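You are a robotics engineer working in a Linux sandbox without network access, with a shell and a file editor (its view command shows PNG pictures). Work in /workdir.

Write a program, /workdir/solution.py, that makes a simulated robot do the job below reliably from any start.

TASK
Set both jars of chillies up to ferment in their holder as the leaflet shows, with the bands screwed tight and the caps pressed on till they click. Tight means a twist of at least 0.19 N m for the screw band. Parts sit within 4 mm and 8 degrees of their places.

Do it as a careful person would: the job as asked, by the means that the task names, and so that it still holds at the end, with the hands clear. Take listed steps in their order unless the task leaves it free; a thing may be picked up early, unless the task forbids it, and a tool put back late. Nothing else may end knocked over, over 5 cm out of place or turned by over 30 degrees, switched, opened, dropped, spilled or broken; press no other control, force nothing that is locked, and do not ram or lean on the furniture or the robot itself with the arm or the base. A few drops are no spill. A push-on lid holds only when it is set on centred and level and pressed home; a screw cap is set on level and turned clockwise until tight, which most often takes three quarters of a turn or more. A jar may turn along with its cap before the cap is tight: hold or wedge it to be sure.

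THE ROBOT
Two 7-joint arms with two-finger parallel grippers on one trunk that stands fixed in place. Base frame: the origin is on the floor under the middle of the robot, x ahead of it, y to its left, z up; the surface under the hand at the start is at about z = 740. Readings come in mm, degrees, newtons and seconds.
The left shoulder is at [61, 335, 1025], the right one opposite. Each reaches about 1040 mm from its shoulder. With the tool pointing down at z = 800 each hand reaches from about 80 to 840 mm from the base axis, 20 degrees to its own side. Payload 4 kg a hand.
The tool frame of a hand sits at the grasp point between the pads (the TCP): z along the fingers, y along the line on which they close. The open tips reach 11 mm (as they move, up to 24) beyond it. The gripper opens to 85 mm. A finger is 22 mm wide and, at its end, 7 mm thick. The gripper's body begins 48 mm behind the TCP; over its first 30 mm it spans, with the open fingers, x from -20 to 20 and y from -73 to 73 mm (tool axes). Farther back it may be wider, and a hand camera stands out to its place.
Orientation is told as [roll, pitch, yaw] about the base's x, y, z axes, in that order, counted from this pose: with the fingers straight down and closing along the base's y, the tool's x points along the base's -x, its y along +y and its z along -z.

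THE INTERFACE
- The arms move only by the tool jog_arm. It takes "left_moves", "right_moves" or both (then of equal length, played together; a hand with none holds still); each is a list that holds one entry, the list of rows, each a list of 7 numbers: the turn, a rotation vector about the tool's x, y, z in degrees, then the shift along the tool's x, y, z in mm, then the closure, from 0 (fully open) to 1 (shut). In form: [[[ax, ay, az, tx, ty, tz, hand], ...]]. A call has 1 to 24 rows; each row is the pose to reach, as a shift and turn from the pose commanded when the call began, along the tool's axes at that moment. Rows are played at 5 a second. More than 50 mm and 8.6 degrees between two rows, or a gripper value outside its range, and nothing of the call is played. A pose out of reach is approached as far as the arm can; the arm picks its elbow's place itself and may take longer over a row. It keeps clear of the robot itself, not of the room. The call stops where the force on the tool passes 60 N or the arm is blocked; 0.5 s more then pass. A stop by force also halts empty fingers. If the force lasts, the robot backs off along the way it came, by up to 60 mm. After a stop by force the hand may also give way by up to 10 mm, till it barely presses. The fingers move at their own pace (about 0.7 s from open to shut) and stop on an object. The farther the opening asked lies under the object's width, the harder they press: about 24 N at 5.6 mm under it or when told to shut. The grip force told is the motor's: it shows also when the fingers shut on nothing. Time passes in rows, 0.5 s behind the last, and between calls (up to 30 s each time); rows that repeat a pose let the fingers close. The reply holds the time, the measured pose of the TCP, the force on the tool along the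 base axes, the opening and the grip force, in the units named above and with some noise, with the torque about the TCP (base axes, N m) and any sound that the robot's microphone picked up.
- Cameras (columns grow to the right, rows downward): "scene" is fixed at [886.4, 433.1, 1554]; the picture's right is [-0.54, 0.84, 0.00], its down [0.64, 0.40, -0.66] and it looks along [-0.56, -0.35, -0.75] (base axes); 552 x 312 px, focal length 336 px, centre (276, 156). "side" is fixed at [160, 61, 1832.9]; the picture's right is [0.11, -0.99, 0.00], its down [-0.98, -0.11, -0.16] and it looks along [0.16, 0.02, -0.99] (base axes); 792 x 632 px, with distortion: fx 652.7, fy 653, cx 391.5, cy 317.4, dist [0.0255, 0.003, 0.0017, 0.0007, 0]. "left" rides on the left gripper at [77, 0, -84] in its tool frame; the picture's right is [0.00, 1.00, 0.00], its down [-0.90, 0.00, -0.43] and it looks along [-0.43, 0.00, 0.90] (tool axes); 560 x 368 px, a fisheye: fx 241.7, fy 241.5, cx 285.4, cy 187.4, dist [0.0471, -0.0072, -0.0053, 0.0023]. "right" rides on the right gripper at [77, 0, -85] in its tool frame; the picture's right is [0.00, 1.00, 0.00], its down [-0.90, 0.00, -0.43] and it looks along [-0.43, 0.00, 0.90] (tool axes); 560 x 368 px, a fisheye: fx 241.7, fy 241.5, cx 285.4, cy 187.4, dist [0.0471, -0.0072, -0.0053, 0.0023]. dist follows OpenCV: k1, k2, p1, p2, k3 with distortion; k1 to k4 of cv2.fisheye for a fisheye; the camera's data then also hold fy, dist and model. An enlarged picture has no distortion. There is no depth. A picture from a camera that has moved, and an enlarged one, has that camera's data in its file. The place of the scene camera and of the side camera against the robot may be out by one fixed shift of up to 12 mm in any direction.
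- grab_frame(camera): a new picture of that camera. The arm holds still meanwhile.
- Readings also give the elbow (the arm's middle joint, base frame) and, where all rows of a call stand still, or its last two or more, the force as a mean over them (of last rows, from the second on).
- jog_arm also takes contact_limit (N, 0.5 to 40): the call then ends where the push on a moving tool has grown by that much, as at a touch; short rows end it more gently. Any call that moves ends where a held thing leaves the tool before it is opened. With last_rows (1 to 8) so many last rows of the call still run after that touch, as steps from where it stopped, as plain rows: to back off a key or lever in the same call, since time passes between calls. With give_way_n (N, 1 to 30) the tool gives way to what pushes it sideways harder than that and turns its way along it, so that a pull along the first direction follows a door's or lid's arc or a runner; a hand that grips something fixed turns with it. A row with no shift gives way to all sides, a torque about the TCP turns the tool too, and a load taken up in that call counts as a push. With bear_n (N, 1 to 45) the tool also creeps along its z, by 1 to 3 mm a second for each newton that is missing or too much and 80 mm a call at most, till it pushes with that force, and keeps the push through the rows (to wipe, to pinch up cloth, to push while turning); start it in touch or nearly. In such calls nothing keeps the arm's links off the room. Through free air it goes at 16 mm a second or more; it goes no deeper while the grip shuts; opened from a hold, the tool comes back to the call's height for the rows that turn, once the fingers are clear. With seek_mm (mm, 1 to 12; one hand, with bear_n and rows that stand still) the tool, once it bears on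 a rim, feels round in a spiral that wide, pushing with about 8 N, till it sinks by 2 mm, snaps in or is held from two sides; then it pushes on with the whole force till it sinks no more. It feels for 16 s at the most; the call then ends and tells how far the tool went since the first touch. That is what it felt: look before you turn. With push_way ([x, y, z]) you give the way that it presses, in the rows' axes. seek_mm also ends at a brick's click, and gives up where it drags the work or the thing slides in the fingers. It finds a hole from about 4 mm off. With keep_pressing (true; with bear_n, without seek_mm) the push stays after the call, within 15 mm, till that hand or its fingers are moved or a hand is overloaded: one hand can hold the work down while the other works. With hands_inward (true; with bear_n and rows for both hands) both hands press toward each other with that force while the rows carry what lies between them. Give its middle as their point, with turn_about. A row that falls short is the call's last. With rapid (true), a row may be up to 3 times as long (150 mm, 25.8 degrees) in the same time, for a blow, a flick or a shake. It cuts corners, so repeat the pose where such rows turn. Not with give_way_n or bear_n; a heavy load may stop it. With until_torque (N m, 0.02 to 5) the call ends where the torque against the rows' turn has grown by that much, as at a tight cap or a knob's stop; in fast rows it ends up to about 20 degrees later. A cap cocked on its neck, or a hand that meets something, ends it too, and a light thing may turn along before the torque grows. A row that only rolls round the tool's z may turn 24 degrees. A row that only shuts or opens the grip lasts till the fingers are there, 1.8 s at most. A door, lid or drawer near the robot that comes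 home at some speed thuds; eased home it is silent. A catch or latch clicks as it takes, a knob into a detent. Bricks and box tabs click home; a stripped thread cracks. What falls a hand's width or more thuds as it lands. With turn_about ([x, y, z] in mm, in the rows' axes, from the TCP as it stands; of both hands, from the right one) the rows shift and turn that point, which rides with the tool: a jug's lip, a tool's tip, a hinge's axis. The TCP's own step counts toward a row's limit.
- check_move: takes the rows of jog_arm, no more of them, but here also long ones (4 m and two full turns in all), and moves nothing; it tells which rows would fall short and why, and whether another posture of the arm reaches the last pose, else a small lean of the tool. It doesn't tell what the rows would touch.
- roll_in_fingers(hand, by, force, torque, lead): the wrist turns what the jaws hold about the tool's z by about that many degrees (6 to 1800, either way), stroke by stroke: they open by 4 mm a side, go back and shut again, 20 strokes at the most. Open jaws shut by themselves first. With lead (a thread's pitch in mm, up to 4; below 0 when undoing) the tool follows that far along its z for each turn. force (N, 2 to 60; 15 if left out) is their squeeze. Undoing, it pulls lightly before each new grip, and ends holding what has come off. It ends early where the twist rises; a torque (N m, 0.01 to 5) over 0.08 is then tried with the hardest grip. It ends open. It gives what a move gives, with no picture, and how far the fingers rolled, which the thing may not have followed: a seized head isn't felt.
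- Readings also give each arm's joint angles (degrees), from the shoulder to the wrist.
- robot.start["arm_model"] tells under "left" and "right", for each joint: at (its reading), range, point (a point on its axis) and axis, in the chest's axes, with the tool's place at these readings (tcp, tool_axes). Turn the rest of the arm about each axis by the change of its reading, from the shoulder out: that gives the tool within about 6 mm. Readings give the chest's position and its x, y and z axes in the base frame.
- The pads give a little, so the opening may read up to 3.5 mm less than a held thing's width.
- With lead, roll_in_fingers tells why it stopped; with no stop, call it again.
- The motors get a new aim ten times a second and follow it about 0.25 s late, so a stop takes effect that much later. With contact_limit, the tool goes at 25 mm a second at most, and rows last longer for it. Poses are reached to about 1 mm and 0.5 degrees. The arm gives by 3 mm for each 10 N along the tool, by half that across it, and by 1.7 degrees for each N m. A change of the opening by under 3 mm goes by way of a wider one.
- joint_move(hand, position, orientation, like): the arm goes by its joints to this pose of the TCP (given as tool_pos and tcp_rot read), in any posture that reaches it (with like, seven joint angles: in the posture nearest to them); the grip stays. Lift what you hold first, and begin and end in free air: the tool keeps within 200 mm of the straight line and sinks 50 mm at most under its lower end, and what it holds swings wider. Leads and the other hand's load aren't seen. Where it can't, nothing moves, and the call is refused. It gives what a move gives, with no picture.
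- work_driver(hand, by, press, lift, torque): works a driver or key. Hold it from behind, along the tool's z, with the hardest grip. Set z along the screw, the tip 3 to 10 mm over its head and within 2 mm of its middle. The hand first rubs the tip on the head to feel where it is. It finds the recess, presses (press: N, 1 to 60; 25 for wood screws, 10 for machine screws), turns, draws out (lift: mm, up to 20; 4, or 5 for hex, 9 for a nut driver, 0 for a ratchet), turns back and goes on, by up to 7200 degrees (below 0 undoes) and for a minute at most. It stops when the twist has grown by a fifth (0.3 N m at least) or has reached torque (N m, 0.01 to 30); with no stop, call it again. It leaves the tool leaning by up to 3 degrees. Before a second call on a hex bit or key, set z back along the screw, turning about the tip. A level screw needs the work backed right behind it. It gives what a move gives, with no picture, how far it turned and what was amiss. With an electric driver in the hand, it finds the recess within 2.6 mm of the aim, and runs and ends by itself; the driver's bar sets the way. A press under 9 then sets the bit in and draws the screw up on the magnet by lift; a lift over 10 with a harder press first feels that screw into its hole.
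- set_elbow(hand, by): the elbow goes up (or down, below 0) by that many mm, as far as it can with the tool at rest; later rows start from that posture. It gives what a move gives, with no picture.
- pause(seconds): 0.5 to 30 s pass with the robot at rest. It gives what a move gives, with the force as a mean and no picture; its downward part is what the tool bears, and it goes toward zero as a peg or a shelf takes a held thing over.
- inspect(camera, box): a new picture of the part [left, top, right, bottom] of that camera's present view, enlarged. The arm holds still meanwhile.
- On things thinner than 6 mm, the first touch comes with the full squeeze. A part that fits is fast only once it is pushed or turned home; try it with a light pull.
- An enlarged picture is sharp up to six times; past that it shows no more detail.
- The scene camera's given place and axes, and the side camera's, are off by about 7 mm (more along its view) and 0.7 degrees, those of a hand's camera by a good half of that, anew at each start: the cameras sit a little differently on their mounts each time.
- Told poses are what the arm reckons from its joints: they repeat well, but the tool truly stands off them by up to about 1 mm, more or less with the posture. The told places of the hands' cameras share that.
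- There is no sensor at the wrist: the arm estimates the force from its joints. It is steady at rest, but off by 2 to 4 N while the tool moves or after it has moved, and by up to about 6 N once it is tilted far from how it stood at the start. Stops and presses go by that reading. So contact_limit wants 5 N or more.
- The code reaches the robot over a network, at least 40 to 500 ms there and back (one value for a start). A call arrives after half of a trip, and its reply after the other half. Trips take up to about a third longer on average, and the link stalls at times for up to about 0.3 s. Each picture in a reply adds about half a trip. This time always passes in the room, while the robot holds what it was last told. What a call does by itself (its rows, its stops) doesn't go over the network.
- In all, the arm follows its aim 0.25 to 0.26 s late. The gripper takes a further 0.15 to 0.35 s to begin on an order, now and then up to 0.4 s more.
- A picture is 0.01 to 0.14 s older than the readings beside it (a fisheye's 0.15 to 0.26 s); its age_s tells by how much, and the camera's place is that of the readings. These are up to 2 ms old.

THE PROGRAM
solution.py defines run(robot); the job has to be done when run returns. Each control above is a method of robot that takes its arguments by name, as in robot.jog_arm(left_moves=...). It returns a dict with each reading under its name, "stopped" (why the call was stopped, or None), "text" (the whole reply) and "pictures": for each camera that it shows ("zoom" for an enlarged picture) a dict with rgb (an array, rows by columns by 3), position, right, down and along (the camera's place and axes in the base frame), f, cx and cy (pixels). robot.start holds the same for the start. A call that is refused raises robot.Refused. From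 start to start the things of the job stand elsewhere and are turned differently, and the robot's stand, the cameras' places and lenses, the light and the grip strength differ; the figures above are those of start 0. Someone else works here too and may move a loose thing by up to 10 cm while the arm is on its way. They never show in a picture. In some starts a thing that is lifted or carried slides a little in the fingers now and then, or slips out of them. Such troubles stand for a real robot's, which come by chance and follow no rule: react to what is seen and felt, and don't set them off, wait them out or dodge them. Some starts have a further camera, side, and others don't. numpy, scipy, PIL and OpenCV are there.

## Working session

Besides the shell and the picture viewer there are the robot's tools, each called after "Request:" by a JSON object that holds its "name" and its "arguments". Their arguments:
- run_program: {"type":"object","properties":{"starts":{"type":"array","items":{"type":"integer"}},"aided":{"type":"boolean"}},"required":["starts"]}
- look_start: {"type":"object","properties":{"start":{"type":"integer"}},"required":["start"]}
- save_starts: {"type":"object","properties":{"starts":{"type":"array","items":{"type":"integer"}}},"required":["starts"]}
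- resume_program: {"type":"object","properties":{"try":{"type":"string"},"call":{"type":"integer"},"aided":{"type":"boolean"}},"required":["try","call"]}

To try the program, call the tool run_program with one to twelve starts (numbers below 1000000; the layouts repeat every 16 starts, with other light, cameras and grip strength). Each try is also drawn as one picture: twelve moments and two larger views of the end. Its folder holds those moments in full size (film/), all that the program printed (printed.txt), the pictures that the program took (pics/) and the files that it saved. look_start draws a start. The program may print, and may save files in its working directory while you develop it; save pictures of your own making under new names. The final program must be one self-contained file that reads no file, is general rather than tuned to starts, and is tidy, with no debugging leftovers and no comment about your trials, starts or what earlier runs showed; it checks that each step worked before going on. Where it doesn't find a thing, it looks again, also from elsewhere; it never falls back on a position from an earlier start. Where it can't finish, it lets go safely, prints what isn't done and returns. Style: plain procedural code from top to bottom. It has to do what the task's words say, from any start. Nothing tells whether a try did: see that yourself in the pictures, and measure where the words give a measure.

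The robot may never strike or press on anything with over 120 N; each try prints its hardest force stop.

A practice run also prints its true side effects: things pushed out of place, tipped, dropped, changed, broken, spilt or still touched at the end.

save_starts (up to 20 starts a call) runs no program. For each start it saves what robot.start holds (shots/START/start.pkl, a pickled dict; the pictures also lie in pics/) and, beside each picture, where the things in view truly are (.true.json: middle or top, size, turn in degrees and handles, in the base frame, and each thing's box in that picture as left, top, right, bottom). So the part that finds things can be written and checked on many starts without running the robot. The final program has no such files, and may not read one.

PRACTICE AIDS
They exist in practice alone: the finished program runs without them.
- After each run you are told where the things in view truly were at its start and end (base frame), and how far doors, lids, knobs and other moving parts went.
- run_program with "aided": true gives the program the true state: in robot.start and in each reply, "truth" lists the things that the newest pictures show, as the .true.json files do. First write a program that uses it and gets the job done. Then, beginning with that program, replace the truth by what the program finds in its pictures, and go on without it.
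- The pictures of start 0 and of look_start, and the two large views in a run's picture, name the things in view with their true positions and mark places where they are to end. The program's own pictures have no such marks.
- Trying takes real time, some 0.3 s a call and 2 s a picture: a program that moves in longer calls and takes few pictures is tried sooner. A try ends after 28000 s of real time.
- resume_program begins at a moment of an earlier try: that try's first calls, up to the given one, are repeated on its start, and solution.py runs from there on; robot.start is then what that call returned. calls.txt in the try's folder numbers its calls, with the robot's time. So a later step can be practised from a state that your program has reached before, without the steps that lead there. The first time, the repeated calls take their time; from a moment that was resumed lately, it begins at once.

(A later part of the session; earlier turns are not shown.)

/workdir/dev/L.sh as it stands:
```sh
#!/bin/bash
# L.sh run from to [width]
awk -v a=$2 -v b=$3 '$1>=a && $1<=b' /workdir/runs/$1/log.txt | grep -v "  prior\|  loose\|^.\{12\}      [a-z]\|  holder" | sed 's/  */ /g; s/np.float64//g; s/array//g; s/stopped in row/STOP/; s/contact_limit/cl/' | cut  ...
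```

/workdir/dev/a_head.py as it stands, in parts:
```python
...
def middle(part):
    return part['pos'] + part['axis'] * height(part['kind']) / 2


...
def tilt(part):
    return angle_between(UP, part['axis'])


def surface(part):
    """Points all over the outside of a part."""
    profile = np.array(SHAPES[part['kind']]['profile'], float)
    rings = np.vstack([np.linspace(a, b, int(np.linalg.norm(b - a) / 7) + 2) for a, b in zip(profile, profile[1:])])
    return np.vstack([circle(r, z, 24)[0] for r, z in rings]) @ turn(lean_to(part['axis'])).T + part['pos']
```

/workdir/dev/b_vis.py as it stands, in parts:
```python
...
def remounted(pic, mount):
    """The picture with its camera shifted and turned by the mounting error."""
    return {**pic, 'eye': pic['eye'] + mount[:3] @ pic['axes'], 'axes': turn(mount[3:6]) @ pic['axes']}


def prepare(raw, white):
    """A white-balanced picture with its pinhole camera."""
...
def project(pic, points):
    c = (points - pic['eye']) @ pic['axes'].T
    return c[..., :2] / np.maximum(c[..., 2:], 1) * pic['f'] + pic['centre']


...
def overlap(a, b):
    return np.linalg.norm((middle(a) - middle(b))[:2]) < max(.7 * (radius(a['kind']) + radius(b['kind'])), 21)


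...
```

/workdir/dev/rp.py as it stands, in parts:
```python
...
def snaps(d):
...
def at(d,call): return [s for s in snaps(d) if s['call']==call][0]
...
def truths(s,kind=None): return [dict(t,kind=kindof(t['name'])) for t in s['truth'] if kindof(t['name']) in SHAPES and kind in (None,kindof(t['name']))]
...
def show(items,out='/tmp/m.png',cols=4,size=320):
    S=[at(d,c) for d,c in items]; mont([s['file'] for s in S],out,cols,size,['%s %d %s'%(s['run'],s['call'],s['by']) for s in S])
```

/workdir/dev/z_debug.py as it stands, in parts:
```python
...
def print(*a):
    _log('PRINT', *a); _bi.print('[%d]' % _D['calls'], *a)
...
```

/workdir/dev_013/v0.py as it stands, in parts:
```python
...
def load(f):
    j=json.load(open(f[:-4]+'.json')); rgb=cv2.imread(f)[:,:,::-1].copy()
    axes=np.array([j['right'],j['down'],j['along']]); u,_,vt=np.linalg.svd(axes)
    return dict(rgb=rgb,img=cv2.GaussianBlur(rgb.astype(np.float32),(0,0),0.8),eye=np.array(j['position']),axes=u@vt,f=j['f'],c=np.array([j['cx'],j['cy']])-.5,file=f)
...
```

```bash
cd /workdir; cat > /tmp/an2.py <<'E'
exec(open('/workdir/dev/rp.py').read())
C=pickle.load(open('/tmp/cand.pkl','rb'))
def sil(pic,part):
    return cv2.convexHull(project(pic,surface(part)).astype(np.float32))
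def share(pic,a,b):
    A,B=sil(pic,a),sil(pic,b)
    return cv2.intersectConvexConvex(A,B)[0]/max(cv2.contourArea(A),1)
out=[]
for run,call,by,cands,truth in C:
    s=at(run,call); r=json.load(open(s['file'][:-4]+'.json')); r['rgb']=np.zeros((4,4,3))
    pic=remounted(prepare(r,1),s['arm']['mount'])
    kept=[]
    for p in sorted(cands,key=lambda p:-p['score']):
        if p['score']<(.3 if 'jar' in p['kind'] else .6): continue
        if any(overlap(p,q) for q in kept): continue
        p['share']=max([share(pic,p,q) for q in cands if q is not p and 'jar' in q['kind']]+[share(pic,p,q) for q in kept]+[0]) if 'jar' not in p['kind'] else 0
        kept.append(p)
        d=[(np.linalg.norm(middle(p)-t['centre']),t) for t in truth]
        same=[x for x,t in d if t['kind']==p['kind']]
        ok=min(same+[999])<7
        near=min(d,key=lambda x:x[0]) if d else (999,{'kind':None})
        out.append((ok,p,run,call,by,near[1]['kind'],near[0],min(same+[999])))
for ok,p,run,call,by,nk,nd,sd in out:
    if (not ok and p['score']>.7 and p['share']<.3) or (ok and p['share']>.2): print('OK ' if ok else 'BAD',run,call,by[:6],p['kind'],'tilt %.0f'%tilt(p),middle(p).round(),'e %.2f c %.2f s %.2f share %.2f'%(p['edges'],p['colours'],p['score'],p['share']),nk,round(nd),round(sd))
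pickle.dump(out,open('/tmp/an2.pkl','wb'))
E
python3 /tmp/an2.py | cut -c1-150
```

```text
BAD 013_start0 18 survey cap tilt 21 [ 577. -447.  752.] e 0.86 c 1.00 s 0.83 share 0.00 cap 184 184
BAD 013_start0 18 survey cap tilt 19 [ 595. -397.  752.] e 0.87 c 0.89 s 0.79 share 0.02 cap 137 137
BAD 013_start0 37 survey cap tilt 1 [ 548. -451.  746.] e 0.74 c 1.00 s 0.74 share 0.00 cap 188 188
BAD 013_start0 37 survey cup tilt 91 [ 608. -379.  756.] e 0.81 c 0.83 s 0.71 share 0.00 cap 123 524
BAD 013_start0 258 look_c bell tilt 1 [ 244. -147.  757.] e 0.89 c 1.00 s 0.89 share 0.00 bell 9 9
BAD 013_start0 396 look_c bell tilt 0 [ 227. -143.  758.] e 0.86 c 1.00 s 0.86 share 0.00 bell 14 14
BAD 013_start0 442 look_c cap tilt 13 [ 589. -392.  750.] e 0.79 c 1.00 s 0.76 share 0.00 cap 130 130
BAD 013_start12 19 survey cap tilt 20 [ 697. -447.  752.] e 0.89 c 1.00 s 0.86 share 0.00 weight 102 381
BAD 013_start12 19 survey cup tilt 87 [ 715. -487.  758.] e 0.82 c 1.00 s 0.79 share 0.07 weight 145 552
BAD 013_start12 19 survey cap tilt 22 [ 664. -509.  752.] e 0.77 c 1.00 s 0.74 share 0.00 weight 157 391
BAD 013_start12 21 survey band tilt 29 [ 570. -362.  762.] e 0.94 c 0.95 s 0.88 share 0.03 band 12 12
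BAD 013_start12 21 survey cup tilt 94 [363.  93. 763.] e 0.87 c 1.00 s 0.84 share 0.00 cup 28 28
BAD 013_start12 38 survey cap tilt 0 [ 648. -501.  746.] e 0.76 c 1.00 s 0.76 share 0.00 weight 150 374
BAD 013_start12 340 look_c cup tilt 90 [307. 305. 756.] e 0.81 c 1.00 s 0.78 share 0.00 bell 63 341
BAD 014_start101 19 survey cup tilt 88 [ 714. -337.  757.] e 0.80 c 1.00 s 0.77 share 0.00 weight 196 648
BAD 014_start101 19 survey cap tilt 21 [ 696. -296.  753.] e 0.87 c 0.75 s 0.73 share 0.11 weight 152 294
BAD 014_start101 19 survey cap tilt 1 [ 650. -344.  746.] e 0.71 c 0.96 s 0.70 share 0.00 weight 186 275
BAD 014_start101 21 survey cap tilt 16 [ 685. -338.  750.] e 0.81 c 1.00 s 0.78 share 0.00 weight 188 302
BAD 014_start101 38 survey cup tilt 93 [474. 282. 764.] e 0.91 c 1.00 s 0.85 share 0.00 cup 25 25
BAD 014_start101 38 survey cap tilt 0 [ 650. -349.  746.] e 0.77 c 1.00 s 0.77 share 0.00 weight 192 278
BAD 014_start101 158 look_c cup tilt 91 [329. 259. 755.] e 0.77 c 1.00 s 0.74 share 0.00 cup 38 38
OK  014_start102 19 survey cap tilt 0 [333. -76. 756.] e 0.97 c 1.00 s 0.97 share 0.23 cap 2 2
BAD 014_start102 19 survey cap tilt 25 [ 596. -386.  755.] e 0.84 c 1.00 s 0.81 share 0.00 bell 146 407
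OK  014_start102 21 survey cap tilt 1 [334. -75. 756.] e 0.85 c 1.00 s 0.85 share 0.95 cap 3 3
BAD 014_start102 21 survey cup tilt 88 [ 521. -125.  767.] e 0.92 c 0.88 s 0.83 share 0.00 cup 19 19
BAD 014_start102 21 survey cup tilt 90 [323.  26. 766.] e 0.74 c 1.00 s 0.71 share 0.14 green jar 55 97
OK  014_start102 36 survey lid tilt 0 [362. 113. 761.] e 0.87 c 1.00 s 0.87 share 0.24 lid 3 3
BAD 014_start102 36 survey weight tilt 1 [388. -32. 763.] e 0.72 c 1.00 s 0.72 share 0.00 cup 22 136
BAD 014_start102 38 survey cap tilt 0 [524. 327. 756.] e 0.71 c 1.00 s 0.71 share 0.00 red jar 83 108
OK  014_start102 41 look_c lid tilt 1 [362. 112. 761.] e 0.89 c 1.00 s 0.89 share 0.39 lid 2 2
BAD 014_start102 41 look_c cup tilt 89 [320.  99. 766.] e 0.76 c 1.00 s 0.73 share 0.04 lid 43 158
BAD 014_start102 62 look_c bell tilt 93 [581.  83. 758.] e 0.97 c 0.83 s 0.84 share 0.00 bell 15 15
BAD 014_start102 81 look_c weight tilt 0 [367. 111. 763.] e 0.77 c 1.00 s 0.77 share 0.00 lid 6 118
BAD 014_start103 19 survey cup tilt 1 [309.  65. 773.] e 0.89 c 1.00 s 0.89 share 0.00 cup 11 11
BAD 014_start103 19 survey cap tilt 20 [ 648. -495.  753.] e 0.86 c 1.00 s 0.83 share 0.00 green jar 151 367
BAD 014_start103 19 survey cap tilt 0 [ 626. -553.  746.] e 0.80 c 1.00 s 0.80 share 0.02 green jar 185 377
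BAD 014_start103 19 survey cup tilt 89 [ 610. -460.  756.] e 0.74 c 1.00 s 0.71 share 0.26 green jar 102 506
BAD 014_start103 21 survey cup tilt 94 [626.  28. 764.] e 0.88 c 1.00 s 0.85 share 0.00 cup 27 27
BAD 014_start103 21 survey cup tilt 89 [ 597. -445.  767.] e 0.83 c 1.00 s 0.80 share 0.00 green jar 79 491
BAD 014_start103 21 survey cap tilt 15 [ 649. -508.  750.] e 0.80 c 1.00 s 0.77 share 0.00 green jar 161 374
BAD 014_start103 21 survey cup tilt 89 [ 664. -549.  757.] e 0.79 c 0.91 s 0.72 share 0.20 green jar 198 596
BAD 014_start103 36 survey cup tilt 84 [628.  72. 770.] e 0.82 c 1.00 s 0.73 share 0.00 cup 32 32
BAD 014_start103 38 survey cup tilt 90 [619.  57. 766.] e 0.86 c 0.79 s 0.74 share 0.00 cup 21 21
BAD 014_start103 38 survey cap tilt 0 [ 600. -550.  746.] e 0.71 c 1.00 s 0.71 share 0.00 green jar 173 355
BAD 014_start103 41 look_c cup tilt 91 [ 555. -396.  765.] e 0.82 c 1.00 s 0.79 share 0.00 green jar 36 445
BAD 014_start103 207 look_c cup tilt 94 [257. 251. 755.] e 0.76 c 1.00 s 0.72 share 0.00 cap 166 192
BAD 014_start103 236 look_c cup tilt 89 [ 665. -469.  756.] e 0.78 c 0.95 s 0.73 share 0.00 lid 208 517
BAD 014_start103 236 look_c cup tilt 92 [ 617. -465.  755.] e 0.76 c 0.94 s 0.71 share 0.18 lid 188 510
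BAD 014_start103 241 look_c cup tilt 90 [370. -32. 766.] e 0.73 c 1.00 s 0.70 share 0.00 weight 73 117
BAD 014_start103 339 look_c cup tilt 0 [311.  71. 774.] e 0.91 c 1.00 s 0.91 share 0.00 cup 9 9
BAD 014_start103 358 look_c cup tilt 91 [ 258. -141.  755.] e 0.81 c 1.00 s 0.78 share 0.00 bell 71 338
BAD 014_start103 358 look_c cup tilt 87 [260.   5. 757.] e 0.76 c 1.00 s 0.73 share 0.00 bell 168 297
BAD 014_start104 19 survey cap tilt 1 [411. 384. 756.] e 0.77 c 0.93 s 0.74 share 0.00 red jar 45 327
BAD 014_start104 19 survey cup tilt 88 [ 525. -528.  757.] e 0.76 c 1.00 s 0.73 share 0.00 weight 195 360
BAD 014_start104 21 survey cap tilt 26 [ 256. -126.  753.] e 0.94 c 1.00 s 0.91 share 0.00 cap 7 7
BAD 014_start104 21 survey cup tilt 90 [ 317. -253.  766.] e 0.85 c 1.00 s 0.82 share 0.00 cup 25 25
BAD 014_start104 38 survey cap tilt 1 [ 550. -500.  746.] e 0.76 c 1.00 s 0.76 share 0.00 weight 164 481
BAD 014_start104 38 survey cup tilt 89 [ 609. -428.  756.] e 0.81 c 0.83 s 0.71 share 0.00 weight 102 351
BAD 014_start104 41 look_c cup tilt 90 [ 218. -353.  755.] e 0.75 c 1.00 s 0.72 share 0.00 green jar 121 156
BAD 014_start104 139 look_c cup tilt 88 [281. 233. 767.] e 0.73 c 1.00 s 0.70 share 0.00 cup 38 38
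BAD 014_start104 329 look_c cup tilt 89 [222. 314. 757.] e 0.82 c 1.00 s 0.79 share 0.06 cup 72 72
BAD 014_start105 19 survey cap tilt 1 [ 645. -401.  746.] e 0.81 c 1.00 s 0.81 share 0.00 band 187 448
BAD 014_start105 19 survey cup tilt 87 [ 662. -437.  758.] e 0.82 c 1.00 s 0.79 share 0.05 band 226 338
BAD 014_start105 19 survey cup tilt 90 [ 584. -475.  756.] e 0.82 c 1.00 s 0.79 share 0.00 band 245 318
BAD 014_start105 19 survey weight tilt 1 [ 411. -278.  763.] e 0.78 c 1.00 s 0.78 share 0.00 cup 78 123
BAD 014_start105 19 survey cup tilt 95 [ 418. -219.  763.] e 0.90 c 0.99 s 0.77 share 0.25 cup 26 26
OK  014_start105 19 survey band tilt 1 [ 570. -232.  758.] e 0.98 c 0.45 s 0.71 share 0.47 band 2 2
BAD 014_start105 21 survey cup tilt 89 [ 418. -214.  766.] e 0.88 c 1.00 s 0.85 share 0.00 cup 20 20
BAD 014_start105 38 survey cap tilt 0 [ 600. -450.  746.] e 0.71 c 1.00 s 0.71 share 0.00 band 222 459
BAD 014_start105 99 look_c cup tilt 89 [ 257. -168.  756.] e 0.83 c 1.00 s 0.80 share 0.00 weight 77 169
BAD 014_start105 338 look_c cup tilt 90 [255. 254. 756.] e 0.82 c 1.00 s 0.79 share 0.00 cup 71 71
BAD 014_start106 19 survey cup tilt 3 [ 305. -227.  773.] e 0.88 c 1.00 s 0.88 share 0.00 cup 7 7
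BAD 014_start106 21 survey bell tilt 0 [ 445. -215.  768.] e 1.00 c 0.91 s 0.96 share 0.00 bell 8 8
BAD 014_start106 21 survey cap tilt 17 [304. -91. 753.] e 0.94 c 1.00 s 0.91 share 0.00 cap 7 7
BAD 014_start106 21 survey band tilt 0 [ 389. -311.  758.] e 0.91 c 0.63 s 0.75 share 0.00 band 10 10
BAD 014_start106 36 survey bell tilt 88 [481. 414. 752.] e 0.76 c 1.00 s 0.73 share 0.00 bell 10 10
BAD 014_start106 38 survey cup tilt 91 [ 657. -429.  755.] e 0.81 c 0.83 s 0.71 share 0.00 green jar 198 412
BAD 014_start106 41 look_c cap tilt 0 [ 598. -501.  746.] e 0.74 c 1.00 s 0.74 share 0.00 green jar 190 512
BAD 014_start106 238 look_c cup tilt 88 [ 277. -254.  757.] e 0.77 c 1.00 s 0.74 share 0.00 cup 46 46
BAD 014_start106 312 survey bell tilt 87 [481. 417. 752.] e 0.83 c 1.00 s 0.80 share 0.00 bell 9 9
BAD 014_start106 314 survey cap tilt 0 [ 597. -501.  746.] e 0.77 c 1.00 s 0.77 share 0.00 bell 332 512
BAD 014_start106 314 survey bell tilt 94 [494. 425. 749.] e 0.77 c 1.00 s 0.73 share 0.00 bell 11 11
OK  014_start106 317 look_c cap tilt 17 [299. -84. 752.] e 0.88 c 0.86 s 0.79 share 0.35 cap 1 1
BAD 014_start106 362 look_c bell tilt 0 [490. 420. 758.] e 0.83 c 1.00 s 0.83 share 0.00 bell 9 9
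BAD 014_start107 19 survey bell tilt 90 [ 650. -469.  751.] e 1.00 c 0.74 s 0.84 share 0.00 band 238 542
BAD 014_start107 19 survey cap tilt 25 [ 696. -390.  755.] e 0.84 c 1.00 s 0.81 share 0.00 band 220 261
BAD 014_start107 19 survey cup tilt 87 [ 714. -433.  758.] e 0.79 c 0.89 s 0.71 share 0.07 band 259 640
BAD 014_start107 21 survey cap tilt 0 [665. 227. 756.] e 0.73 c 1.00 s 0.73 share 0.00 red jar 55 220
BAD 014_start107 36 survey cup tilt 92 [387. 239. 765.] e 0.83 c 1.00 s 0.80 share 0.00 cup 26 26
BAD 014_start107 36 survey weight tilt 0 [ 586. -107.  763.] e 0.74 c 0.95 s 0.72 share 0.00 green jar 38 75
BAD 014_start107 38 survey bell tilt 0 [352. -40. 758.] e 0.76 c 1.00 s 0.76 share 0.00 bell 22 22
BAD 014_start107 40 survey cap tilt 1 [ 649. -461.  746.] e 0.75 c 1.00 s 0.75 share 0.00 band 231 290
BAD 014_start107 40 survey cap tilt 22 [ 693. -394.  752.] e 0.77 c 0.89 s 0.70 share 0.00 band 220 262
BAD 014_start107 47 survey weight tilt 2 [389. 215. 763.] e 0.72 c 1.00 s 0.72 share 0.00 cup 22 346
BAD 014_start107 49 survey bell tilt 1 [349. -25. 758.] e 0.91 c 1.00 s 0.91 share 0.00 bell 14 14
OK  014_start107 55 look_c weight tilt 0 [ 595. -184.  763.] e 0.79 c 1.00 s 0.79 share 0.52 weight 2 2
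BAD 014_start107 153 look_c cup tilt 91 [275. 338. 756.] e 0.75 c 1.00 s 0.72 share 0.00 lid 126 168
BAD 014_start107 337 look_c cup tilt 91 [305. 248. 755.] e 0.76 c 1.00 s 0.73 share 0.00 cup 96 96
BAD 014_start108 19 survey cap tilt 23 [ 691. -440.  755.] e 0.84 c 0.80 s 0.72 share 0.00 weight 93 371
BAD 014_start108 21 survey band tilt 26 [ 563. -366.  759.] e 0.96 c 0.90 s 0.88 share 0.18 band 12 12
BAD 014_start108 21 survey cup tilt 90 [352.  74. 765.] e 0.78 c 1.00 s 0.75 share 0.00 cup 45 45
BAD 014_start108 38 survey bell tilt 0 [370. 306. 768.] e 0.76 c 0.98 s 0.75 share 0.00 bell 23 23
BAD 014_start108 61 look_c cup tilt 90 [749. 224. 756.] e 0.73 c 1.00 s 0.70 share 0.00 red jar 165 336
BAD 014_start108 73 survey band tilt 34 [ 559. -357.  765.] e 0.91 c 0.98 s 0.87 share 0.00 band 9 9
BAD 014_start108 73 survey cap tilt 21 [ 692. -442.  752.] e 0.83 c 0.96 s 0.78 share 0.00 weight 95 374
BAD 014_start108 73 survey cap tilt 0 [ 670. -499.  746.] e 0.76 c 1.00 s 0.76 share 0.00 weight 148 390
BAD 014_start108 73 survey cup tilt 92 [ 633. -525.  755.] e 0.78 c 1.00 s 0.74 share 0.00 weight 176 560
BAD 014_start108 75 survey band tilt 26 [ 561. -371.  757.] e 0.89 c 1.00 s 0.85 share 0.00 band 17 17
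BAD 014_start108 78 look_c cup tilt 91 [748. 227. 755.] e 0.78 c 1.00 s 0.75 share 0.00 red jar 134 337
BAD 014_start108 124 look_c cup tilt 93 [ 699. -475.  753.] e 0.81 c 0.97 s 0.71 share 0.00 weight 129 534
BAD 014_start108 324 look_c cup tilt 89 [420.  28. 767.] e 0.80 c 1.00 s 0.77 share 0.00 cup 67 67
BAD 014_start109 19 survey cap tilt 23 [ 644. -294.  755.] e 0.87 c 1.00 s 0.84 share 0.00 bell 150 471
BAD 014_start109 19 survey cup tilt 90 [ 594. -298.  756.] e 0.84 c 1.00 s 0.81 share 0.03 bell 122 339
BAD 014_start109 21 survey cup tilt 87 [ 764. -174.  758.] e 0.78 c 1.00 s 0.75 share 0.00 weight 125 422
BAD 014_start109 42 look_c weight tilt 0 [359. -40. 763.] e 0.76 c 1.00 s 0.76 share 0.00 cup 24 310
BAD 014_start109 84 look_c cup tilt 91 [671. 275. 755.] e 0.81 c 1.00 s 0.78 share 0.00 weight 66 304
BAD 014_start109 170 look_c cup tilt 92 [258. 469. 755.] e 0.83 c 1.00 s 0.80 share 0.00 band 142 358
BAD 014_start109 244 survey cap tilt 16 [ 645. -301.  750.] e 0.85 c 0.99 s 0.82 share 0.00 bell 157 478
BAD 014_start109 379 look_c cap tilt 0 [ 644. -291.  746.] e 0.72 c 1.00 s 0.72 share 0.00 bell 150 470
BAD 014_start110 19 survey cup tilt 87 [ 715. -386.  758.] e 0.88 c 0.99 s 0.84 share 0.00 band 149 674
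BAD 014_start110 19 survey cap tilt 20 [ 698. -346.  753.] e 0.89 c 0.90 s 0.82 share 0.12 band 106 309
BAD 014_start110 19 survey cup tilt 93 [ 636. -316.  754.] e 0.86 c 1.00 s 0.81 share 0.10 band 60 572
BAD 014_start110 19 survey cap tilt 1 [ 652. -393.  746.] e 0.75 c 0.95 s 0.74 share 0.01 band 138 340
BAD 014_start110 38 survey cap tilt 1 [ 647. -402.  746.] e 0.77 c 1.00 s 0.77 share 0.00 band 146 347
BAD 014_start110 38 survey cup tilt 90 [636. 385. 766.] e 0.79 c 1.00 s 0.76 share 0.00 band 78 103
BAD 014_start110 61 look_c cup tilt 90 [324. 279. 756.] e 0.80 c 1.00 s 0.77 share 0.00 red jar 83 109
BAD 014_start110 229 look_c cup tilt 83 [ 698. -360.  760.] e 0.82 c 0.93 s 0.75 share 0.00 band 118 643
BAD 014_start110 300 look_c cup tilt 88 [249. 263. 757.] e 0.75 c 1.00 s 0.72 share 0.00 cup 128 128
BAD 014_start111 19 survey cap tilt 20 [ 699. -344.  752.] e 0.91 c 1.00 s 0.88 share 0.00 green jar 191 462
BAD 014_start111 19 survey cap tilt 1 [ 667. -410.  746.] e 0.84 c 1.00 s 0.84 share 0.00 green jar 211 489
BAD 014_start111 19 survey cup tilt 92 [ 627. -341.  754.] e 0.77 c 1.00 s 0.72 share 0.09 green jar 134 306
BAD 014_start111 21 survey cup tilt 89 [628. -49. 766.] e 0.93 c 1.00 s 0.90 share 0.00 cup 22 22
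BAD 014_start111 21 survey cup tilt 87 [ 637. -124.  768.] e 0.81 c 1.00 s 0.78 share 0.14 weight 79 91
BAD 014_start111 38 survey cap tilt 7 [708. 424. 750.] e 0.80 c 1.00 s 0.77 share 0.00 band 7 197
BAD 014_start111 38 survey cap tilt 0 [ 651. -398.  746.] e 0.77 c 1.00 s 0.77 share 0.00 green jar 193 470
BAD 014_start111 41 look_c cup tilt 90 [ 625. -308.  755.] e 0.73 c 1.00 s 0.70 share 0.00 green jar 112 273
BAD 014_start111 61 look_c cup tilt 88 [456. 100. 767.] e 0.75 c 1.00 s 0.72 share 0.00 cup 16 16
BAD 014_start111 80 look_c cup tilt 90 [281. 440. 756.] e 0.90 c 1.00 s 0.87 share 0.00 weight 131 379
BAD 014_start111 80 look_c cup tilt 90 [310. 423. 756.] e 0.82 c 1.00 s 0.79 share 0.29 weight 100 352
BAD 014_start111 132 look_c cup tilt 83 [312. 130. 760.] e 0.77 c 1.00 s 0.74 share 0.09 lid 48 149
BAD 014_start111 152 look_c bell tilt 93 [673. 276. 760.] e 0.92 c 1.00 s 0.89 share 0.00 bell 12 12
BAD 014_start111 223 look_c cup tilt 91 [432. 150. 765.] e 0.76 c 1.00 s 0.73 share 0.21 cup 55 55
OK  014_start99 18 survey cap tilt 18 [ 639. -151.  752.] e 0.96 c 1.00 s 0.93 share 0.89 cap 4 4
BAD 014_start99 18 survey weight tilt 1 [556. 316. 763.] e 0.77 c 1.00 s 0.77 share 0.00 cup 22 58
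BAD 014_start99 18 survey weight tilt 36 [ 531. -211.  762.] e 0.94 c 0.85 s 0.74 share 0.00 weight 17 17
BAD 014_start99 18 survey cup tilt 86 [ 663. -336.  759.] e 0.76 c 1.00 s 0.73 share 0.00 weight 171 665
BAD 014_start99 18 survey cap tilt 21 [ 614. -357.  752.] e 0.74 c 1.00 s 0.71 share 0.00 weight 154 211
OK  014_start99 20 survey cap tilt 26 [ 639. -148.  755.] e 0.83 c 1.00 s 0.80 share 0.89 cap 2 2
BAD 014_start99 20 survey cup tilt 91 [553. 275. 765.] e 0.82 c 1.00 s 0.79 share 0.00 cup 47 47
BAD 014_start99 35 survey cup tilt 94 [435. 464. 764.] e 0.87 c 1.00 s 0.78 share 0.00 cup 26 26
BAD 014_start99 35 survey cup tilt 90 [675. 203. 756.] e 0.77 c 1.00 s 0.74 share 0.00 weight 163 174
BAD 014_start99 37 survey cap tilt 1 [350. 447. 756.] e 1.00 c 1.00 s 1.00 share 0.00 cap 7 7
BAD 014_start99 37 survey cup tilt 89 [546. 334. 767.] e 0.92 c 0.88 s 0.83 share 0.00 cup 23 23
BAD 014_start99 37 survey cap tilt 1 [ 599. -348.  746.] e 0.71 c 1.00 s 0.71 share 0.00 weight 139 205
BAD 014_start99 37 survey cup tilt 93 [558. 406. 764.] e 0.77 c 1.00 s 0.71 share 0.22 weight 73 91
```

```bash
cd /workdir; python3 -c "
exec(open('/workdir/dev/rp.py').read())
show([('014_start111',19),('014_start107',19),('014_start111',80),('014_start99',37)],cols=2,size=640)"
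```

```text
(no output)
```

View /tmp/m.png

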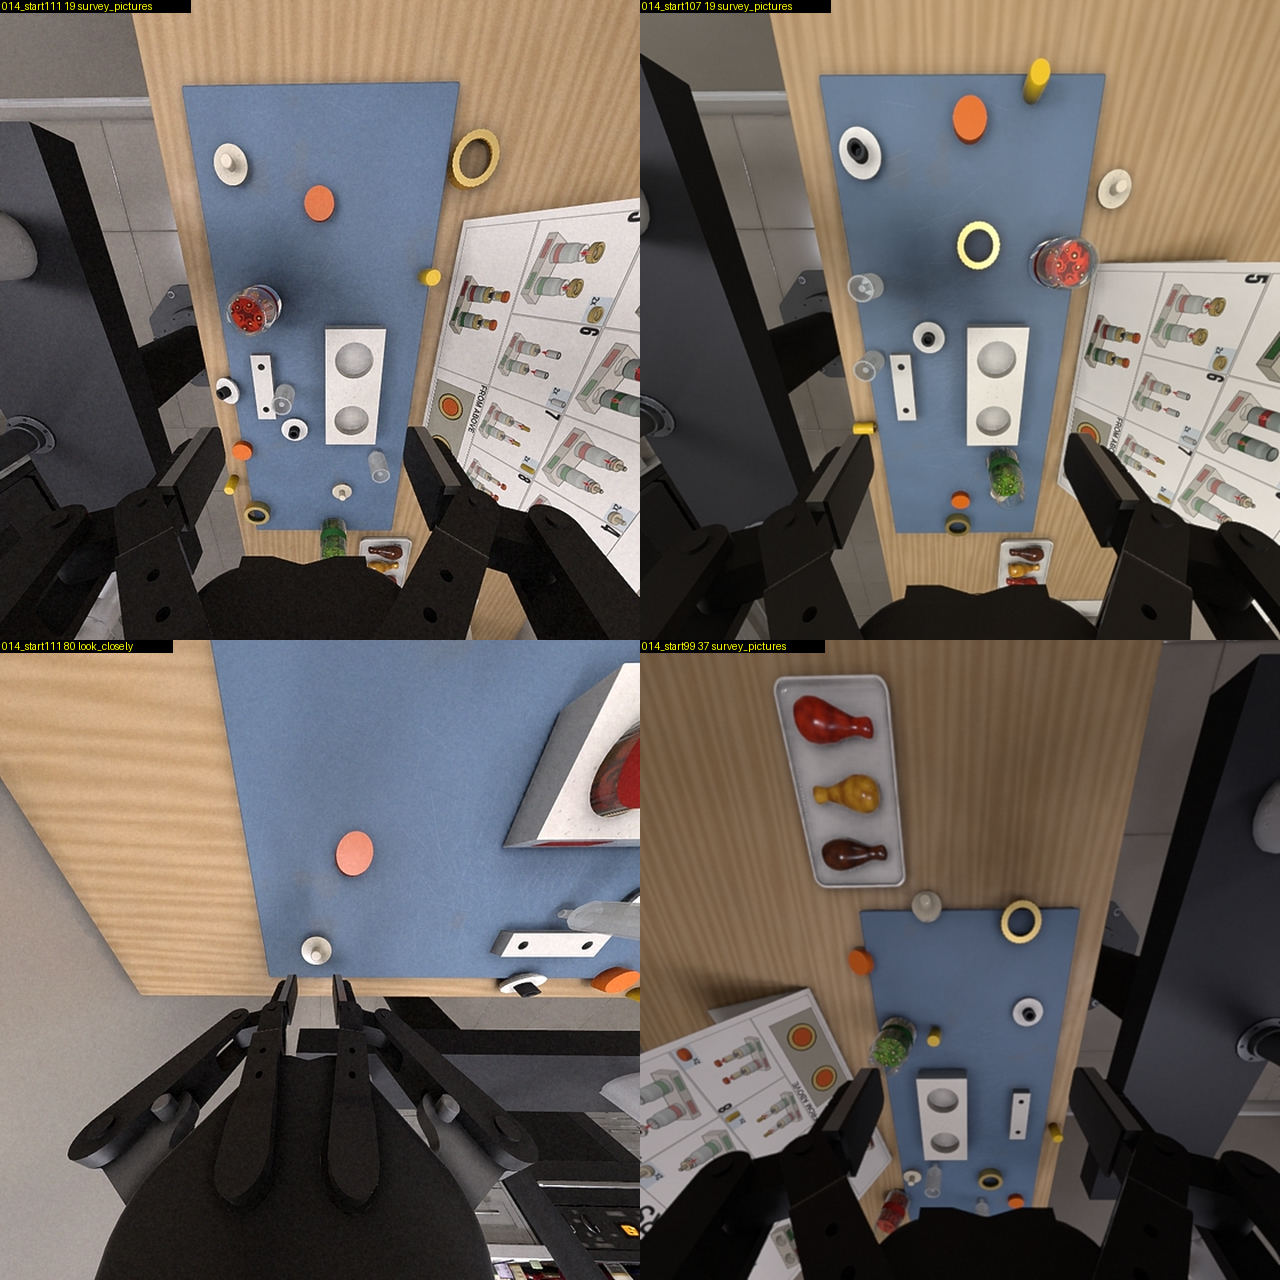

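```bash
cd /workdir; dev/L.sh 014_start106 305 400 170 | head -70; python3 -c "
exec(open('/workdir/dev/rp.py').read())
S=snaps('014_start106')
print([(s['call'],s['by'][:7]) for s in S if s['call']>300])
print(S[-1]['world']['board'])
for s in S:
  if s['call']>300:
    t=[t for t in truths(s,'bell') if t['centre'][1]>300]
    if t: print(s['call'],t[0]['centre'],t[0]['yaw'],t[0]['tilt'])
"
```

```text
 305 509.3 YAWS [('green jar', 7.0), ('band', -60.0)]
 305 509.3 ===== green jar cup
 306 509.3 grasp (([ 301.5, -216.5, 807.2, -165. , 0. , -0. , 0. ]), 50) cpu 0.1
 307 512.7 mv r [ 301.4 -215.9 874.2 -165. -0.1 -0.1] e [-0.1 0.6 -0.2] F [-0.4, 0.0, -0.3] Tz -0.06 w 49.7 
 309 512.7 PRINT green jar: the cup is not where it was
 310 514.5 mv r [ 301.5 -215.8 914. -165. 0.1 -0.2] e [ 0. 0.5 -0.4] F [0.1, -0.2, -1.4] Tz -0.14 w 49.7 
 311 518.7 mv r [ 472.8 -107.4 1079.2 -269.9 0.2 0.3] e [ 0.2 0.9 -0.5] F [-0.7, -0.8, -0.6] Tz 0.04 w 49.7 
 313 520.9 mv r [ 476.3 -307.8 1079.8 -269.9 -0. 0.2] e [0.6 0.4 0.1] F [0.7, -0.1, -0.6] Tz 0.05 w 49.7 
 314 520.9 leaflet {'way': -5, 'foot': (691.9014548251338), 'ends': ((-172.79177784485444), (264.80087631930996))}
 315 520.9 grasp (([ 300. , -218.8, 807.2, -270. , 0. , -0. , 0. ]), 50) cpu 0.1
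 316 525.6 mv r [ 300. -218.6 873.6 -269.8 0. -0. ] e [-0. 0.2 -0.3] F [0.4, -0.3, -0.6] Tz 0.22 w 49.7 
 318 525.6 CLOSE cup [ 303.2 -219.4 740.1] tilt 0.4 score 0.99 | err [0.3 0.4 0.1] tilt 0 yaw 73.0 cpu 0.2
 319 525.6 grasp (([ 303.2, -219.4, 807.2, -270. , 0. , -0. , 0. ]), 50) cpu 0.1
 320 527.7 mv r [ 303.5 -219.5 840.9 -269.9 0. -0. ] e [ 0.3 -0.1 -0.5] F [-0.3, -0.4, 0.4] Tz 0.06 w 49.7 
 322 530.1 mv r [ 303.7 -219.8 807. -269.9 0. -0. ] e [ 0.5 -0.3 -0.2] F [0.6, 0.3, 0.5] Tz 0.11 w 49.7 {'cl': 8} 
 323 531.7 mv r [ 303.5 -219.9 806.8 -269.9 0. -0. ] e F [0.4, 0.4, 0.5] Tz 0.08 w 31.2 
 324 532.7 mv r [ 303.1 -218.9 837.5 -269.8 0. -0.1] e [-0.2 0.7 0.4] F [0.9, -0.2, -1.8] Tz 0.0 w 31.2 
 325 538.0 mv r [ 484.8 -45.6 985. -180.4 -0. -0.2] e [ 1. -0.6 0.2] F [-0.4, 0.1, -0.1] Tz -0.15 w 31.2 
 326 538.0 HELD cup [484. -45.7 918.2] tilt 0.8 score 0.99 | err [-0.8 -0.3 0.2] tilt 0 yaw 162.0 tool [-1. 0.1 66.8] [ 0.6 -0.7]
 327 538.0 TARGET [520. -44.4] pocket [521.8 -45. ]
 328 540.2 mv r [ 520.6 -46.1 950.7 -180.4 0.7 -0.7] e [ 0.3 -1. -1.1] F [-0.4, -0.2, 0.9] Tz 0.07 w 31.2 
 329 541.9 mv r [ 520.5 -45. 945.1 -180.4 0.7 -0.6] e [ 0.1 0.4 15.6] F [-1.4, -0.1, 0.5] Tz -0.09 w 31.2 {'cl': 6} STOP 5 (right hand): the force on the tool changed by 
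 330 544.0 mv r [ 519.7 -45.1 931.6 -180.4 0.7 -0.6] e [-0.8 -0.1 2.8] F [-1.4, -0.4, 1.0] Tz 0.17 w 31.2 {'cl': 7} STOP 6 (right hand): the force on the tool changed by 
 330 544.0 LOWER above 2.8 foot [519.4 -44.4 102.8]
 331 545.5 mv r [ 520.5 -45.8 931.8 -180.4 0.7 -0.6] e F [-0.3, -0.2, -0.3] Tz 0.13 w 46.1 
 332 546.7 mv r [ 520.7 -46. 966.9 -180.4 0.7 -0.7] e [ 1. -0.9 0.3] F [-0.6, 0.7, -1.5] Tz -0.09 w 46.1 
 333 548.3 mv r [ 504.7 -43.7 999.9 -180.1 -0.1 0.1] e [-0.1 0.6 0.4] F [0.6, -0.3, 0.1] Tz 0.01 w 46.1 
 334 548.3 PLACED cup [519.7 -44.5 864.9] tilt 0.5 score 0.95 | err [-0.1 -0.4 -0.1] tilt 0 yaw 162.0 shift [-0.3 -0.1 -0.1]
 334 548.3 ===== red jar cup
 335 551.8 mv r [ 301.3 -480.6 1079.7 -180.1 0. -0. ] e [ 1.3 -0.6 -0.3] F [0.3, 1.5, 0.1] Tz -0.15 w 46.1 
 336 551.8 grasp (([ 282. , -140.7, 807.2, -225. , 0. , -0. , 0. ]), 50) cpu 0.1
 337 557.8 mv l [ 281.1 -140.1 875.9 -224.9 0.1 0.1] e [-0.9 0.6 0.6] F [-0.5, -0.8, 1.2] Tz -0.07 w 49.7 
 339 557.8 CLOSE cup [ 280.6 -143.2 739.7] tilt 0.5 score 0.99 | err [-0.4 -0.5 -0.3] tilt 0 yaw -180.0 cpu 0.2
 340 557.8 grasp (([ 280.6, -143.2, 807.2, -225. , 0. , -0. , 0. ]), 50) cpu 0.1
 341 559.9 mv l [ 280.8 -143.7 840.7 -224.9 0.1 0.1] e [ 0.2 -0.5 -0.3] F [0.2, -0.7, 1.0] Tz -0.09 w 49.7 
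 343 562.3 mv l [ 280.4 -143.4 806.9 -225. -0.2 -0.2] e [-0.3 -0.1 -0.3] F [0.7, -1.1, 1.6] Tz -0.16 w 49.7 {'cl': 8} 
 344 563.9 mv l [ 280.5 -143.3 806.8 -225. -0.2 -0.2] e F [1.1, -0.6, 1.1] Tz -0.16 w 30.7 
 345 564.9 mv l [ 280.7 -143.2 837.2 -224.9 -0.2 -0.2] e [0.1 0.1 0.1] F [-0.4, 0.2, -1.9] Tz -0.16 w 30.7 
 346 568.9 mv l [ 482.6 64.3 984.8 -180. -0. 0.1] e [ 0.5 -0.7 -0. ] F [-1.2, -0.1, 0.6] Tz -0.01 w 30.7 
 347 568.9 HELD cup [481.1 63.9 917.6] tilt 1.4 score 0.96 | err [-0.4 -1.7 -0.4] tilt 1 yaw -135.0 tool [-1.4 0.4 67.2] [0.8 1. ]
 348 568.9 TARGET [520.5 64.8] pocket [520.1 65. ]
 349 571.1 mv l [ 521.2 66. 951.6 -180.1 -0.8 -0.7] e [ 0.3 -0.4 -0.6] F [0.9, 0.3, 1.2] Tz -0.05 w 30.7 
 350 573.7 mv l [ 521. 65.6 932.1 -180.1 -1.1 -0.8] e [-0. -0.7 2.5] F [-0.9, 0.6, 1.5] Tz -0.06 w 30.7 {'cl': 6} STOP 8 (left hand): the force on the tool changed by as 
 350 573.7 LOWER above 2.9 foot [520.6 63.9 102.9]
 351 575.1 mv l [ 521. 65.6 932.1 -180.1 -1.1 -0.9] e F [-0.1, 0.8, 0.3] Tz -0.03 w 46.1 
 352 576.5 mv l [ 521.4 65.3 967.2 -180.1 -1.1 -0.9] e [ 0.4 -0.3 0.1] F [0.0, 0.0, -0.8] Tz -0.1 w 46.1 
 353 578.1 mv l [ 505.2 64.6 999.5 -180.1 -0.1 0.2] e [-0.1 -0.2 0. ] F [1.3, 0.3, 0.1] Tz -0.14 w 46.1 
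 354 578.1 PLACED cup [520.6 64.7 864.6] tilt 0.5 score 0.98 | err [-0.2 -0.6 -0.4] tilt 0 yaw -135.0 shift [ 0.1 -0.1 -0.4]
 354 578.1 ===== red jar bell
 355 582.5 mv l [ 493.1 372.7 862.9 -265.1 0.3 -0.1] e [ 0.3 -0.1 0.7] F [1.0, 1.3, 0.7] Tz -0.05 w 46.1 
 358 589.1 mv l [486.3 454.6 864.3 -85.1 -0.2 -0. ] e [0.3 0.4 0.6] F [0.9, -1.7, 1.1] Tz -0.2 w 46.1 
 359 589.1 closed end [-0.1 1. 0. ]
 360 589.1 grasp (([488.2, 427.7, 767.3, -85.2, -12.6, -1.1, 0. ]), 40) cpu 0.1
 361 591.3 mv l [487.7 442.9 858.1 -85.4 -12.3 -1. ] e [0.7 1. 0.1] F [0.2, 0.4, 1.2] Tz 0.03 w 40.1 
 363 591.3 PRINT red jar: the bell is not where it was
 364 593.0 mv l [487.9 442.1 898.9 -85.4 -12.3 -1.1] e [0.9 0.2 0.9] F [-0.1, 0.2, -0.8] Tz -0.03 w 40.1 
 366 599.9 mv l [ 495.4 347.6 872.3 -268.2 0. -0. ] e [0.1 0.4 0.1] F [0.1, -1.4, 1.7] Tz -0.03 w 40.1 
 369 606.5 mv l [492.5 429.4 874.3 -88. -0.3 -0. ] e [-0.2 0.6 0.4] F [1.0, 0.1, -0.3] Tz -0.08 w 40.1 
 370 606.5 closed end [-0. 1. 0.]
 371 606.5 grasp (([493.3, 410.3, 772.7, -88.2, -47.2, -1.5, 0. ]), 40) cpu 0.1
 372 608.6 PRINT red jar: the left arm was stopped
 373 609.6 PRINT While getting clear: the left arm was stopped
 375 616.9 mv l [ 495.5 346.5 872.6 -268.3 -0.2 0.1] e [ 0.2 -0.7 0.4] F [0.4, 0.7, 1.5] Tz -0.11 w 40.1 
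 378 623.5 mv l [492.6 428.7 874.7 -88.4 -0.3 -0.2] e [-0.1 -0.1 0.8] F [1.1, -0.5, -0.9] Tz -0.08 w 40.1 
 379 623.5 closed end [-0. 1. 0.]
 380 623.5 grasp (([493.3, 410.3, 772.7, -88.2, -47.2, -1.5, 0. ]), 40) cpu 0.1
 381 625.6 PRINT red jar: the left arm was stopped
 382 626.6 PRINT While getting clear: the left arm was stopped
 384 633.9 mv l [ 495.3 346.9 873. -268.4 -0. 0.1] e [ 0. -0.3 0.8] F [1.2, -0.9, 1.0] Tz -0.09 w 40.1 
 387 640.5 mv l [492.6 428.4 874.4 -88. -0.2 -0. ] e [-0.1 -0.4 0.5] F [1.0, -1.1, 0.4] Tz -0.18 w 40.1 
[(301, '_rl'), (305, '_yaws'), (308, 'look_cl'), (309, 'look_cl'), (312, 'survey_'), (314, 'survey_'), (317, 'look_cl'), (318, 'look_cl'), (321, 'take'), (326, 'measure'), (327, 'sight_t'), (334, 'look_at'), (338, 'look_cl'), (339, 'look_cl'), (342, 'take'), (347, 'measure'), (348, 'sight_t'), (354, 'look_at'), (356, 'closed_'), (359, 'closed_'), (362, 'look_cl'), (363, 'look_cl'), (367, 'closed_'), (370, 'closed_'), (376, 'closed_'), (379, 'closed_'), (385, 'closed_'), (388, 'closed_'), (394, 'closed_'), (397, 'closed_'), (403, 'closed_'), (406, 'closed_'), (412, 'closed_'), (415, 'closed_'), (421, 'closed_'), (424, 'closed_'), (433, 'look_cl'), (434, 'look_cl'), (437, 'take'), (442, 'measure'), (443, 'sight_t'), (449, 'look_at'), (452, 'look_cl'), (453, 'look_cl'), (456, 'take'), (461, 'measure'), (462, 'sight_t'), (469, 'look_at')]
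[[  -0.      1.    386.69]
 [  -1.     -0.   -310.88]
 [  -0.01   -1.    364.21]
 [   1.      0.01  629.56]]
301 [490.0, 415.0, 750.0] -178.0 89
305 [490.0, 415.0, 750.0] -178.0 89
308 [490.0, 415.0, 750.0] -178.0 89
309 [490.0, 415.0, 750.0] -178.0 89
312 [490.0, 415.0, 750.0] -178.0 89
314 [490.0, 415.0, 750.0] -178.0 89
317 [490.0, 415.0, 750.0] -178.0 89
318 [490.0, 415.0, 750.0] -178.0 89
321 [490.0, 415.0, 750.0] -178.0 89
326 [490.0, 415.0, 750.0] -178.0 89
327 [490.0, 415.0, 750.0] -178.0 89
334 [490.0, 415.0, 750.0] -178.0 89
338 [490.0, 415.0, 750.0] -178.0 89
339 [490.0, 415.0, 750.0] -178.0 89
342 [490.0, 415.0, 750.0] -178.0 89
347 [490.0, 415.0, 750.0] -178.0 89
348 [490.0, 415.0, 750.0] -178.0 89
354 [490.0, 415.0, 750.0] -178.0 89
356 [490.0, 415.0, 750.0] -178.0 89
359 [490.0, 415.0, 750.0] -178.0 89
362 [490.0, 415.0, 750.0] -178.0 89
363 [490.0, 415.0, 750.0] -178.0 89
367 [490.0, 415.0, 750.0] -178.0 89
370 [490.0, 415.0, 750.0] -178.0 89
376 [490.0, 415.0, 750.0] -178.0 89
379 [490.0, 415.0, 750.0] -178.0 89
385 [490.0, 415.0, 750.0] -178.0 89
388 [490.0, 415.0, 750.0] -178.0 89
394 [490.0, 415.0, 750.0] -178.0 89
397 [490.0, 415.0, 750.0] -178.0 89
403 [490.0, 415.0, 750.0] -178.0 89
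406 [490.0, 415.0, 750.0] -178.0 89
412 [490.0, 415.0, 750.0] -178.0 89
415 [490.0, 415.0, 750.0] -178.0 89
421 [490.0, 415.0, 750.0] -178.0 89
424 [490.0, 415.0, 750.0] -178.0 89
433 [490.0, 415.0, 750.0] -178.0 89
434 [490.0, 415.0, 750.0] -178.0 89
437 [490.0, 415.0, 750.0] -178.0 89
442 [490.0, 415.0, 750.0] -178.0 89
443 [490.0, 415.0, 750.0] -178.0 89
449 [490.0, 415.0, 750.0] -178.0 89
452 [490.0, 415.0, 750.0] -178.0 89
453 [490.0, 415.0, 750.0] -178.0 89
456 [490.0, 415.0, 750.0] -178.0 89
461 [490.0, 415.0, 750.0] -178.0 89
462 [490.0, 415.0, 750.0] -178.0 89
469 [490.0, 415.0, 750.0] -178.0 89
```

```bash
cd /workdir; for r in runs/014_start10[1-9] runs/014_start110; do echo $r; grep -h "ROLL\|TIGHT" $r/log.txt | awk '{ if ($3=="ROLL") printf "%s:j%s/r%s ", $4,$5,$8; else printf "T%.2f\n", $4}'; done 2>/dev/null | cut -c1-200; grep -h CHECK runs/014_start103/log.txt | head -3 | cut -c1-420
```

```text
runs/014_start101
8:j-120.0/r1.0 8:j-122.0/r114.0 8:j74.0/r29.0 8:j-176.0/r28.0 32:j178.0/r27.0 38:j174.0/r26.0 T0.44
8:j-131.0/r75.0 8:j-133.0/r185.0 8:j61.0/r110.0 8:j-178.0/r109.0 32:j179.0/r108.0 38:j174.0/r107.0 T0.31
runs/014_start102
runs/014_start103
8:j143.0/r78.0 8:j142.0/r192.0 8:j-19.0/r119.0 8:j102.0/r119.0 32:j99.0/r117.0 38:j97.0/r116.0 T0.24
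runs/014_start104
8:j144.0/r107.0 8:j143.0/r218.0 8:j-32.0/r142.0 8:j80.0/r142.0 32:j76.0/r141.0 38:j73.0/r139.0 T0.43
8:j-21.0/r302.0 8:j-22.0/r53.0 8:j165.0/r336.0 8:j-76.0/r337.0 32:j-87.0/r334.0 38:j-92.0/r334.0 T0.54
runs/014_start105
8:j75.0/r127.0 8:j73.0/r241.0 8:j-99.0/r165.0 8:j6.0/r165.0 32:j4.0/r163.0 38:j0.0/r163.0 T0.27
8:j67.0/r350.0 8:j65.0/r106.0 8:j-95.0/r26.0 8:j26.0/r25.0 32:j19.0/r24.0 38:j13.0/r22.0 T0.29
runs/014_start106
8:j-117.0/r94.0 8:j-118.0/r205.0 8:j68.0/r128.0 8:j-172.0/r126.0 32:j-174.0/r126.0 38:j-177.0/r125.0 T0.36
8:j69.0/r262.0 8:j66.0/r13.0 8:j-99.0/r296.0 8:j21.0/r296.0 32:j10.0/r294.0 38:j7.0/r294.0 T0.47
runs/014_start107
8:j126.0/r174.0 8:j123.0/r288.0 8:j-34.0/r206.0 8:j86.0/r205.0 32:j76.0/r203.0 38:j74.0/r202.0 T0.33
8:j-33.0/r104.0 8:j-38.0/r219.0 8:j151.0/r139.0 8:j-89.0/r138.0 32:j-102.0/r136.0 38:j-104.0/r135.0 T0.34
runs/014_start108
8:j-20.0/r236.0 8:j-21.0/r347.0 8:j169.0/r268.0 8:j-71.0/r268.0 32:j-81.0/r266.0 38:j-86.0/r265.0 T0.33
8:j-46.0/r230.0 8:j-47.0/r341.0 8:j138.0/r267.0 8:j-101.0/r266.0 32:j-109.0/r264.0 38:j-111.0/r264.0 T0.51
runs/014_start109
8:j134.0/r27.0 8:j133.0/r138.0 8:j-31.0/r61.0 8:j89.0/r61.0 32:j81.0/r60.0 38:j74.0/r59.0 T0.35
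8:j-19.0/r313.0 8:j-19.0/r66.0 8:j173.0/r349.0 8:j-75.0/r349.0 32:j-82.0/r346.0 38:j-87.0/r345.0 T0.39
runs/014_start110
8:j156.0/r353.0 8:j152.0/r108.0 8:j-19.0/r30.0 8:j89.0/r29.0 32:j79.0/r27.0 38:j76.0/r26.0 T0.40
8:j-95.0/r327.0 8:j-97.0/r79.0 8:j92.0/r359.0 8:j-157.0/r359.0 32:j-166.0/r357.0 38:j-170.0/r356.0 T0.43
 119  172.7   CHECK left hand would fall short: row 10, 11, 12, 13, 14 (row 10: joint 4 at its end (1 is at the shoulder); short by 21.0 mm and 0.0 degrees; no clear posture reaches the last pose from here; it does with the tool turned by [0.0, 15.0, 0.0] degrees about the base axes)
 120  172.7   CHECK left hand would fall short: row 10, 11, 12, 13, 14 (row 10: joint 4 at its end (1 is at the shoulder); short by 21.0 mm and 0.0 degrees; no clear posture reaches the last pose from here; it does with the tool turned by [4.0, 15.0, 1.0] degrees about the base axes)
 121  172.7   CHECK left hand would fall short: row 10, 11, 12, 13, 14 (row 10: joint 4 at its end (1 is at the shoulder); short by 21.0 mm and 0.0 degrees; no clear posture reaches the last pose from here; it does with the tool turned by [-4.0, 14.0, -1.0] degrees about the base axes)
```

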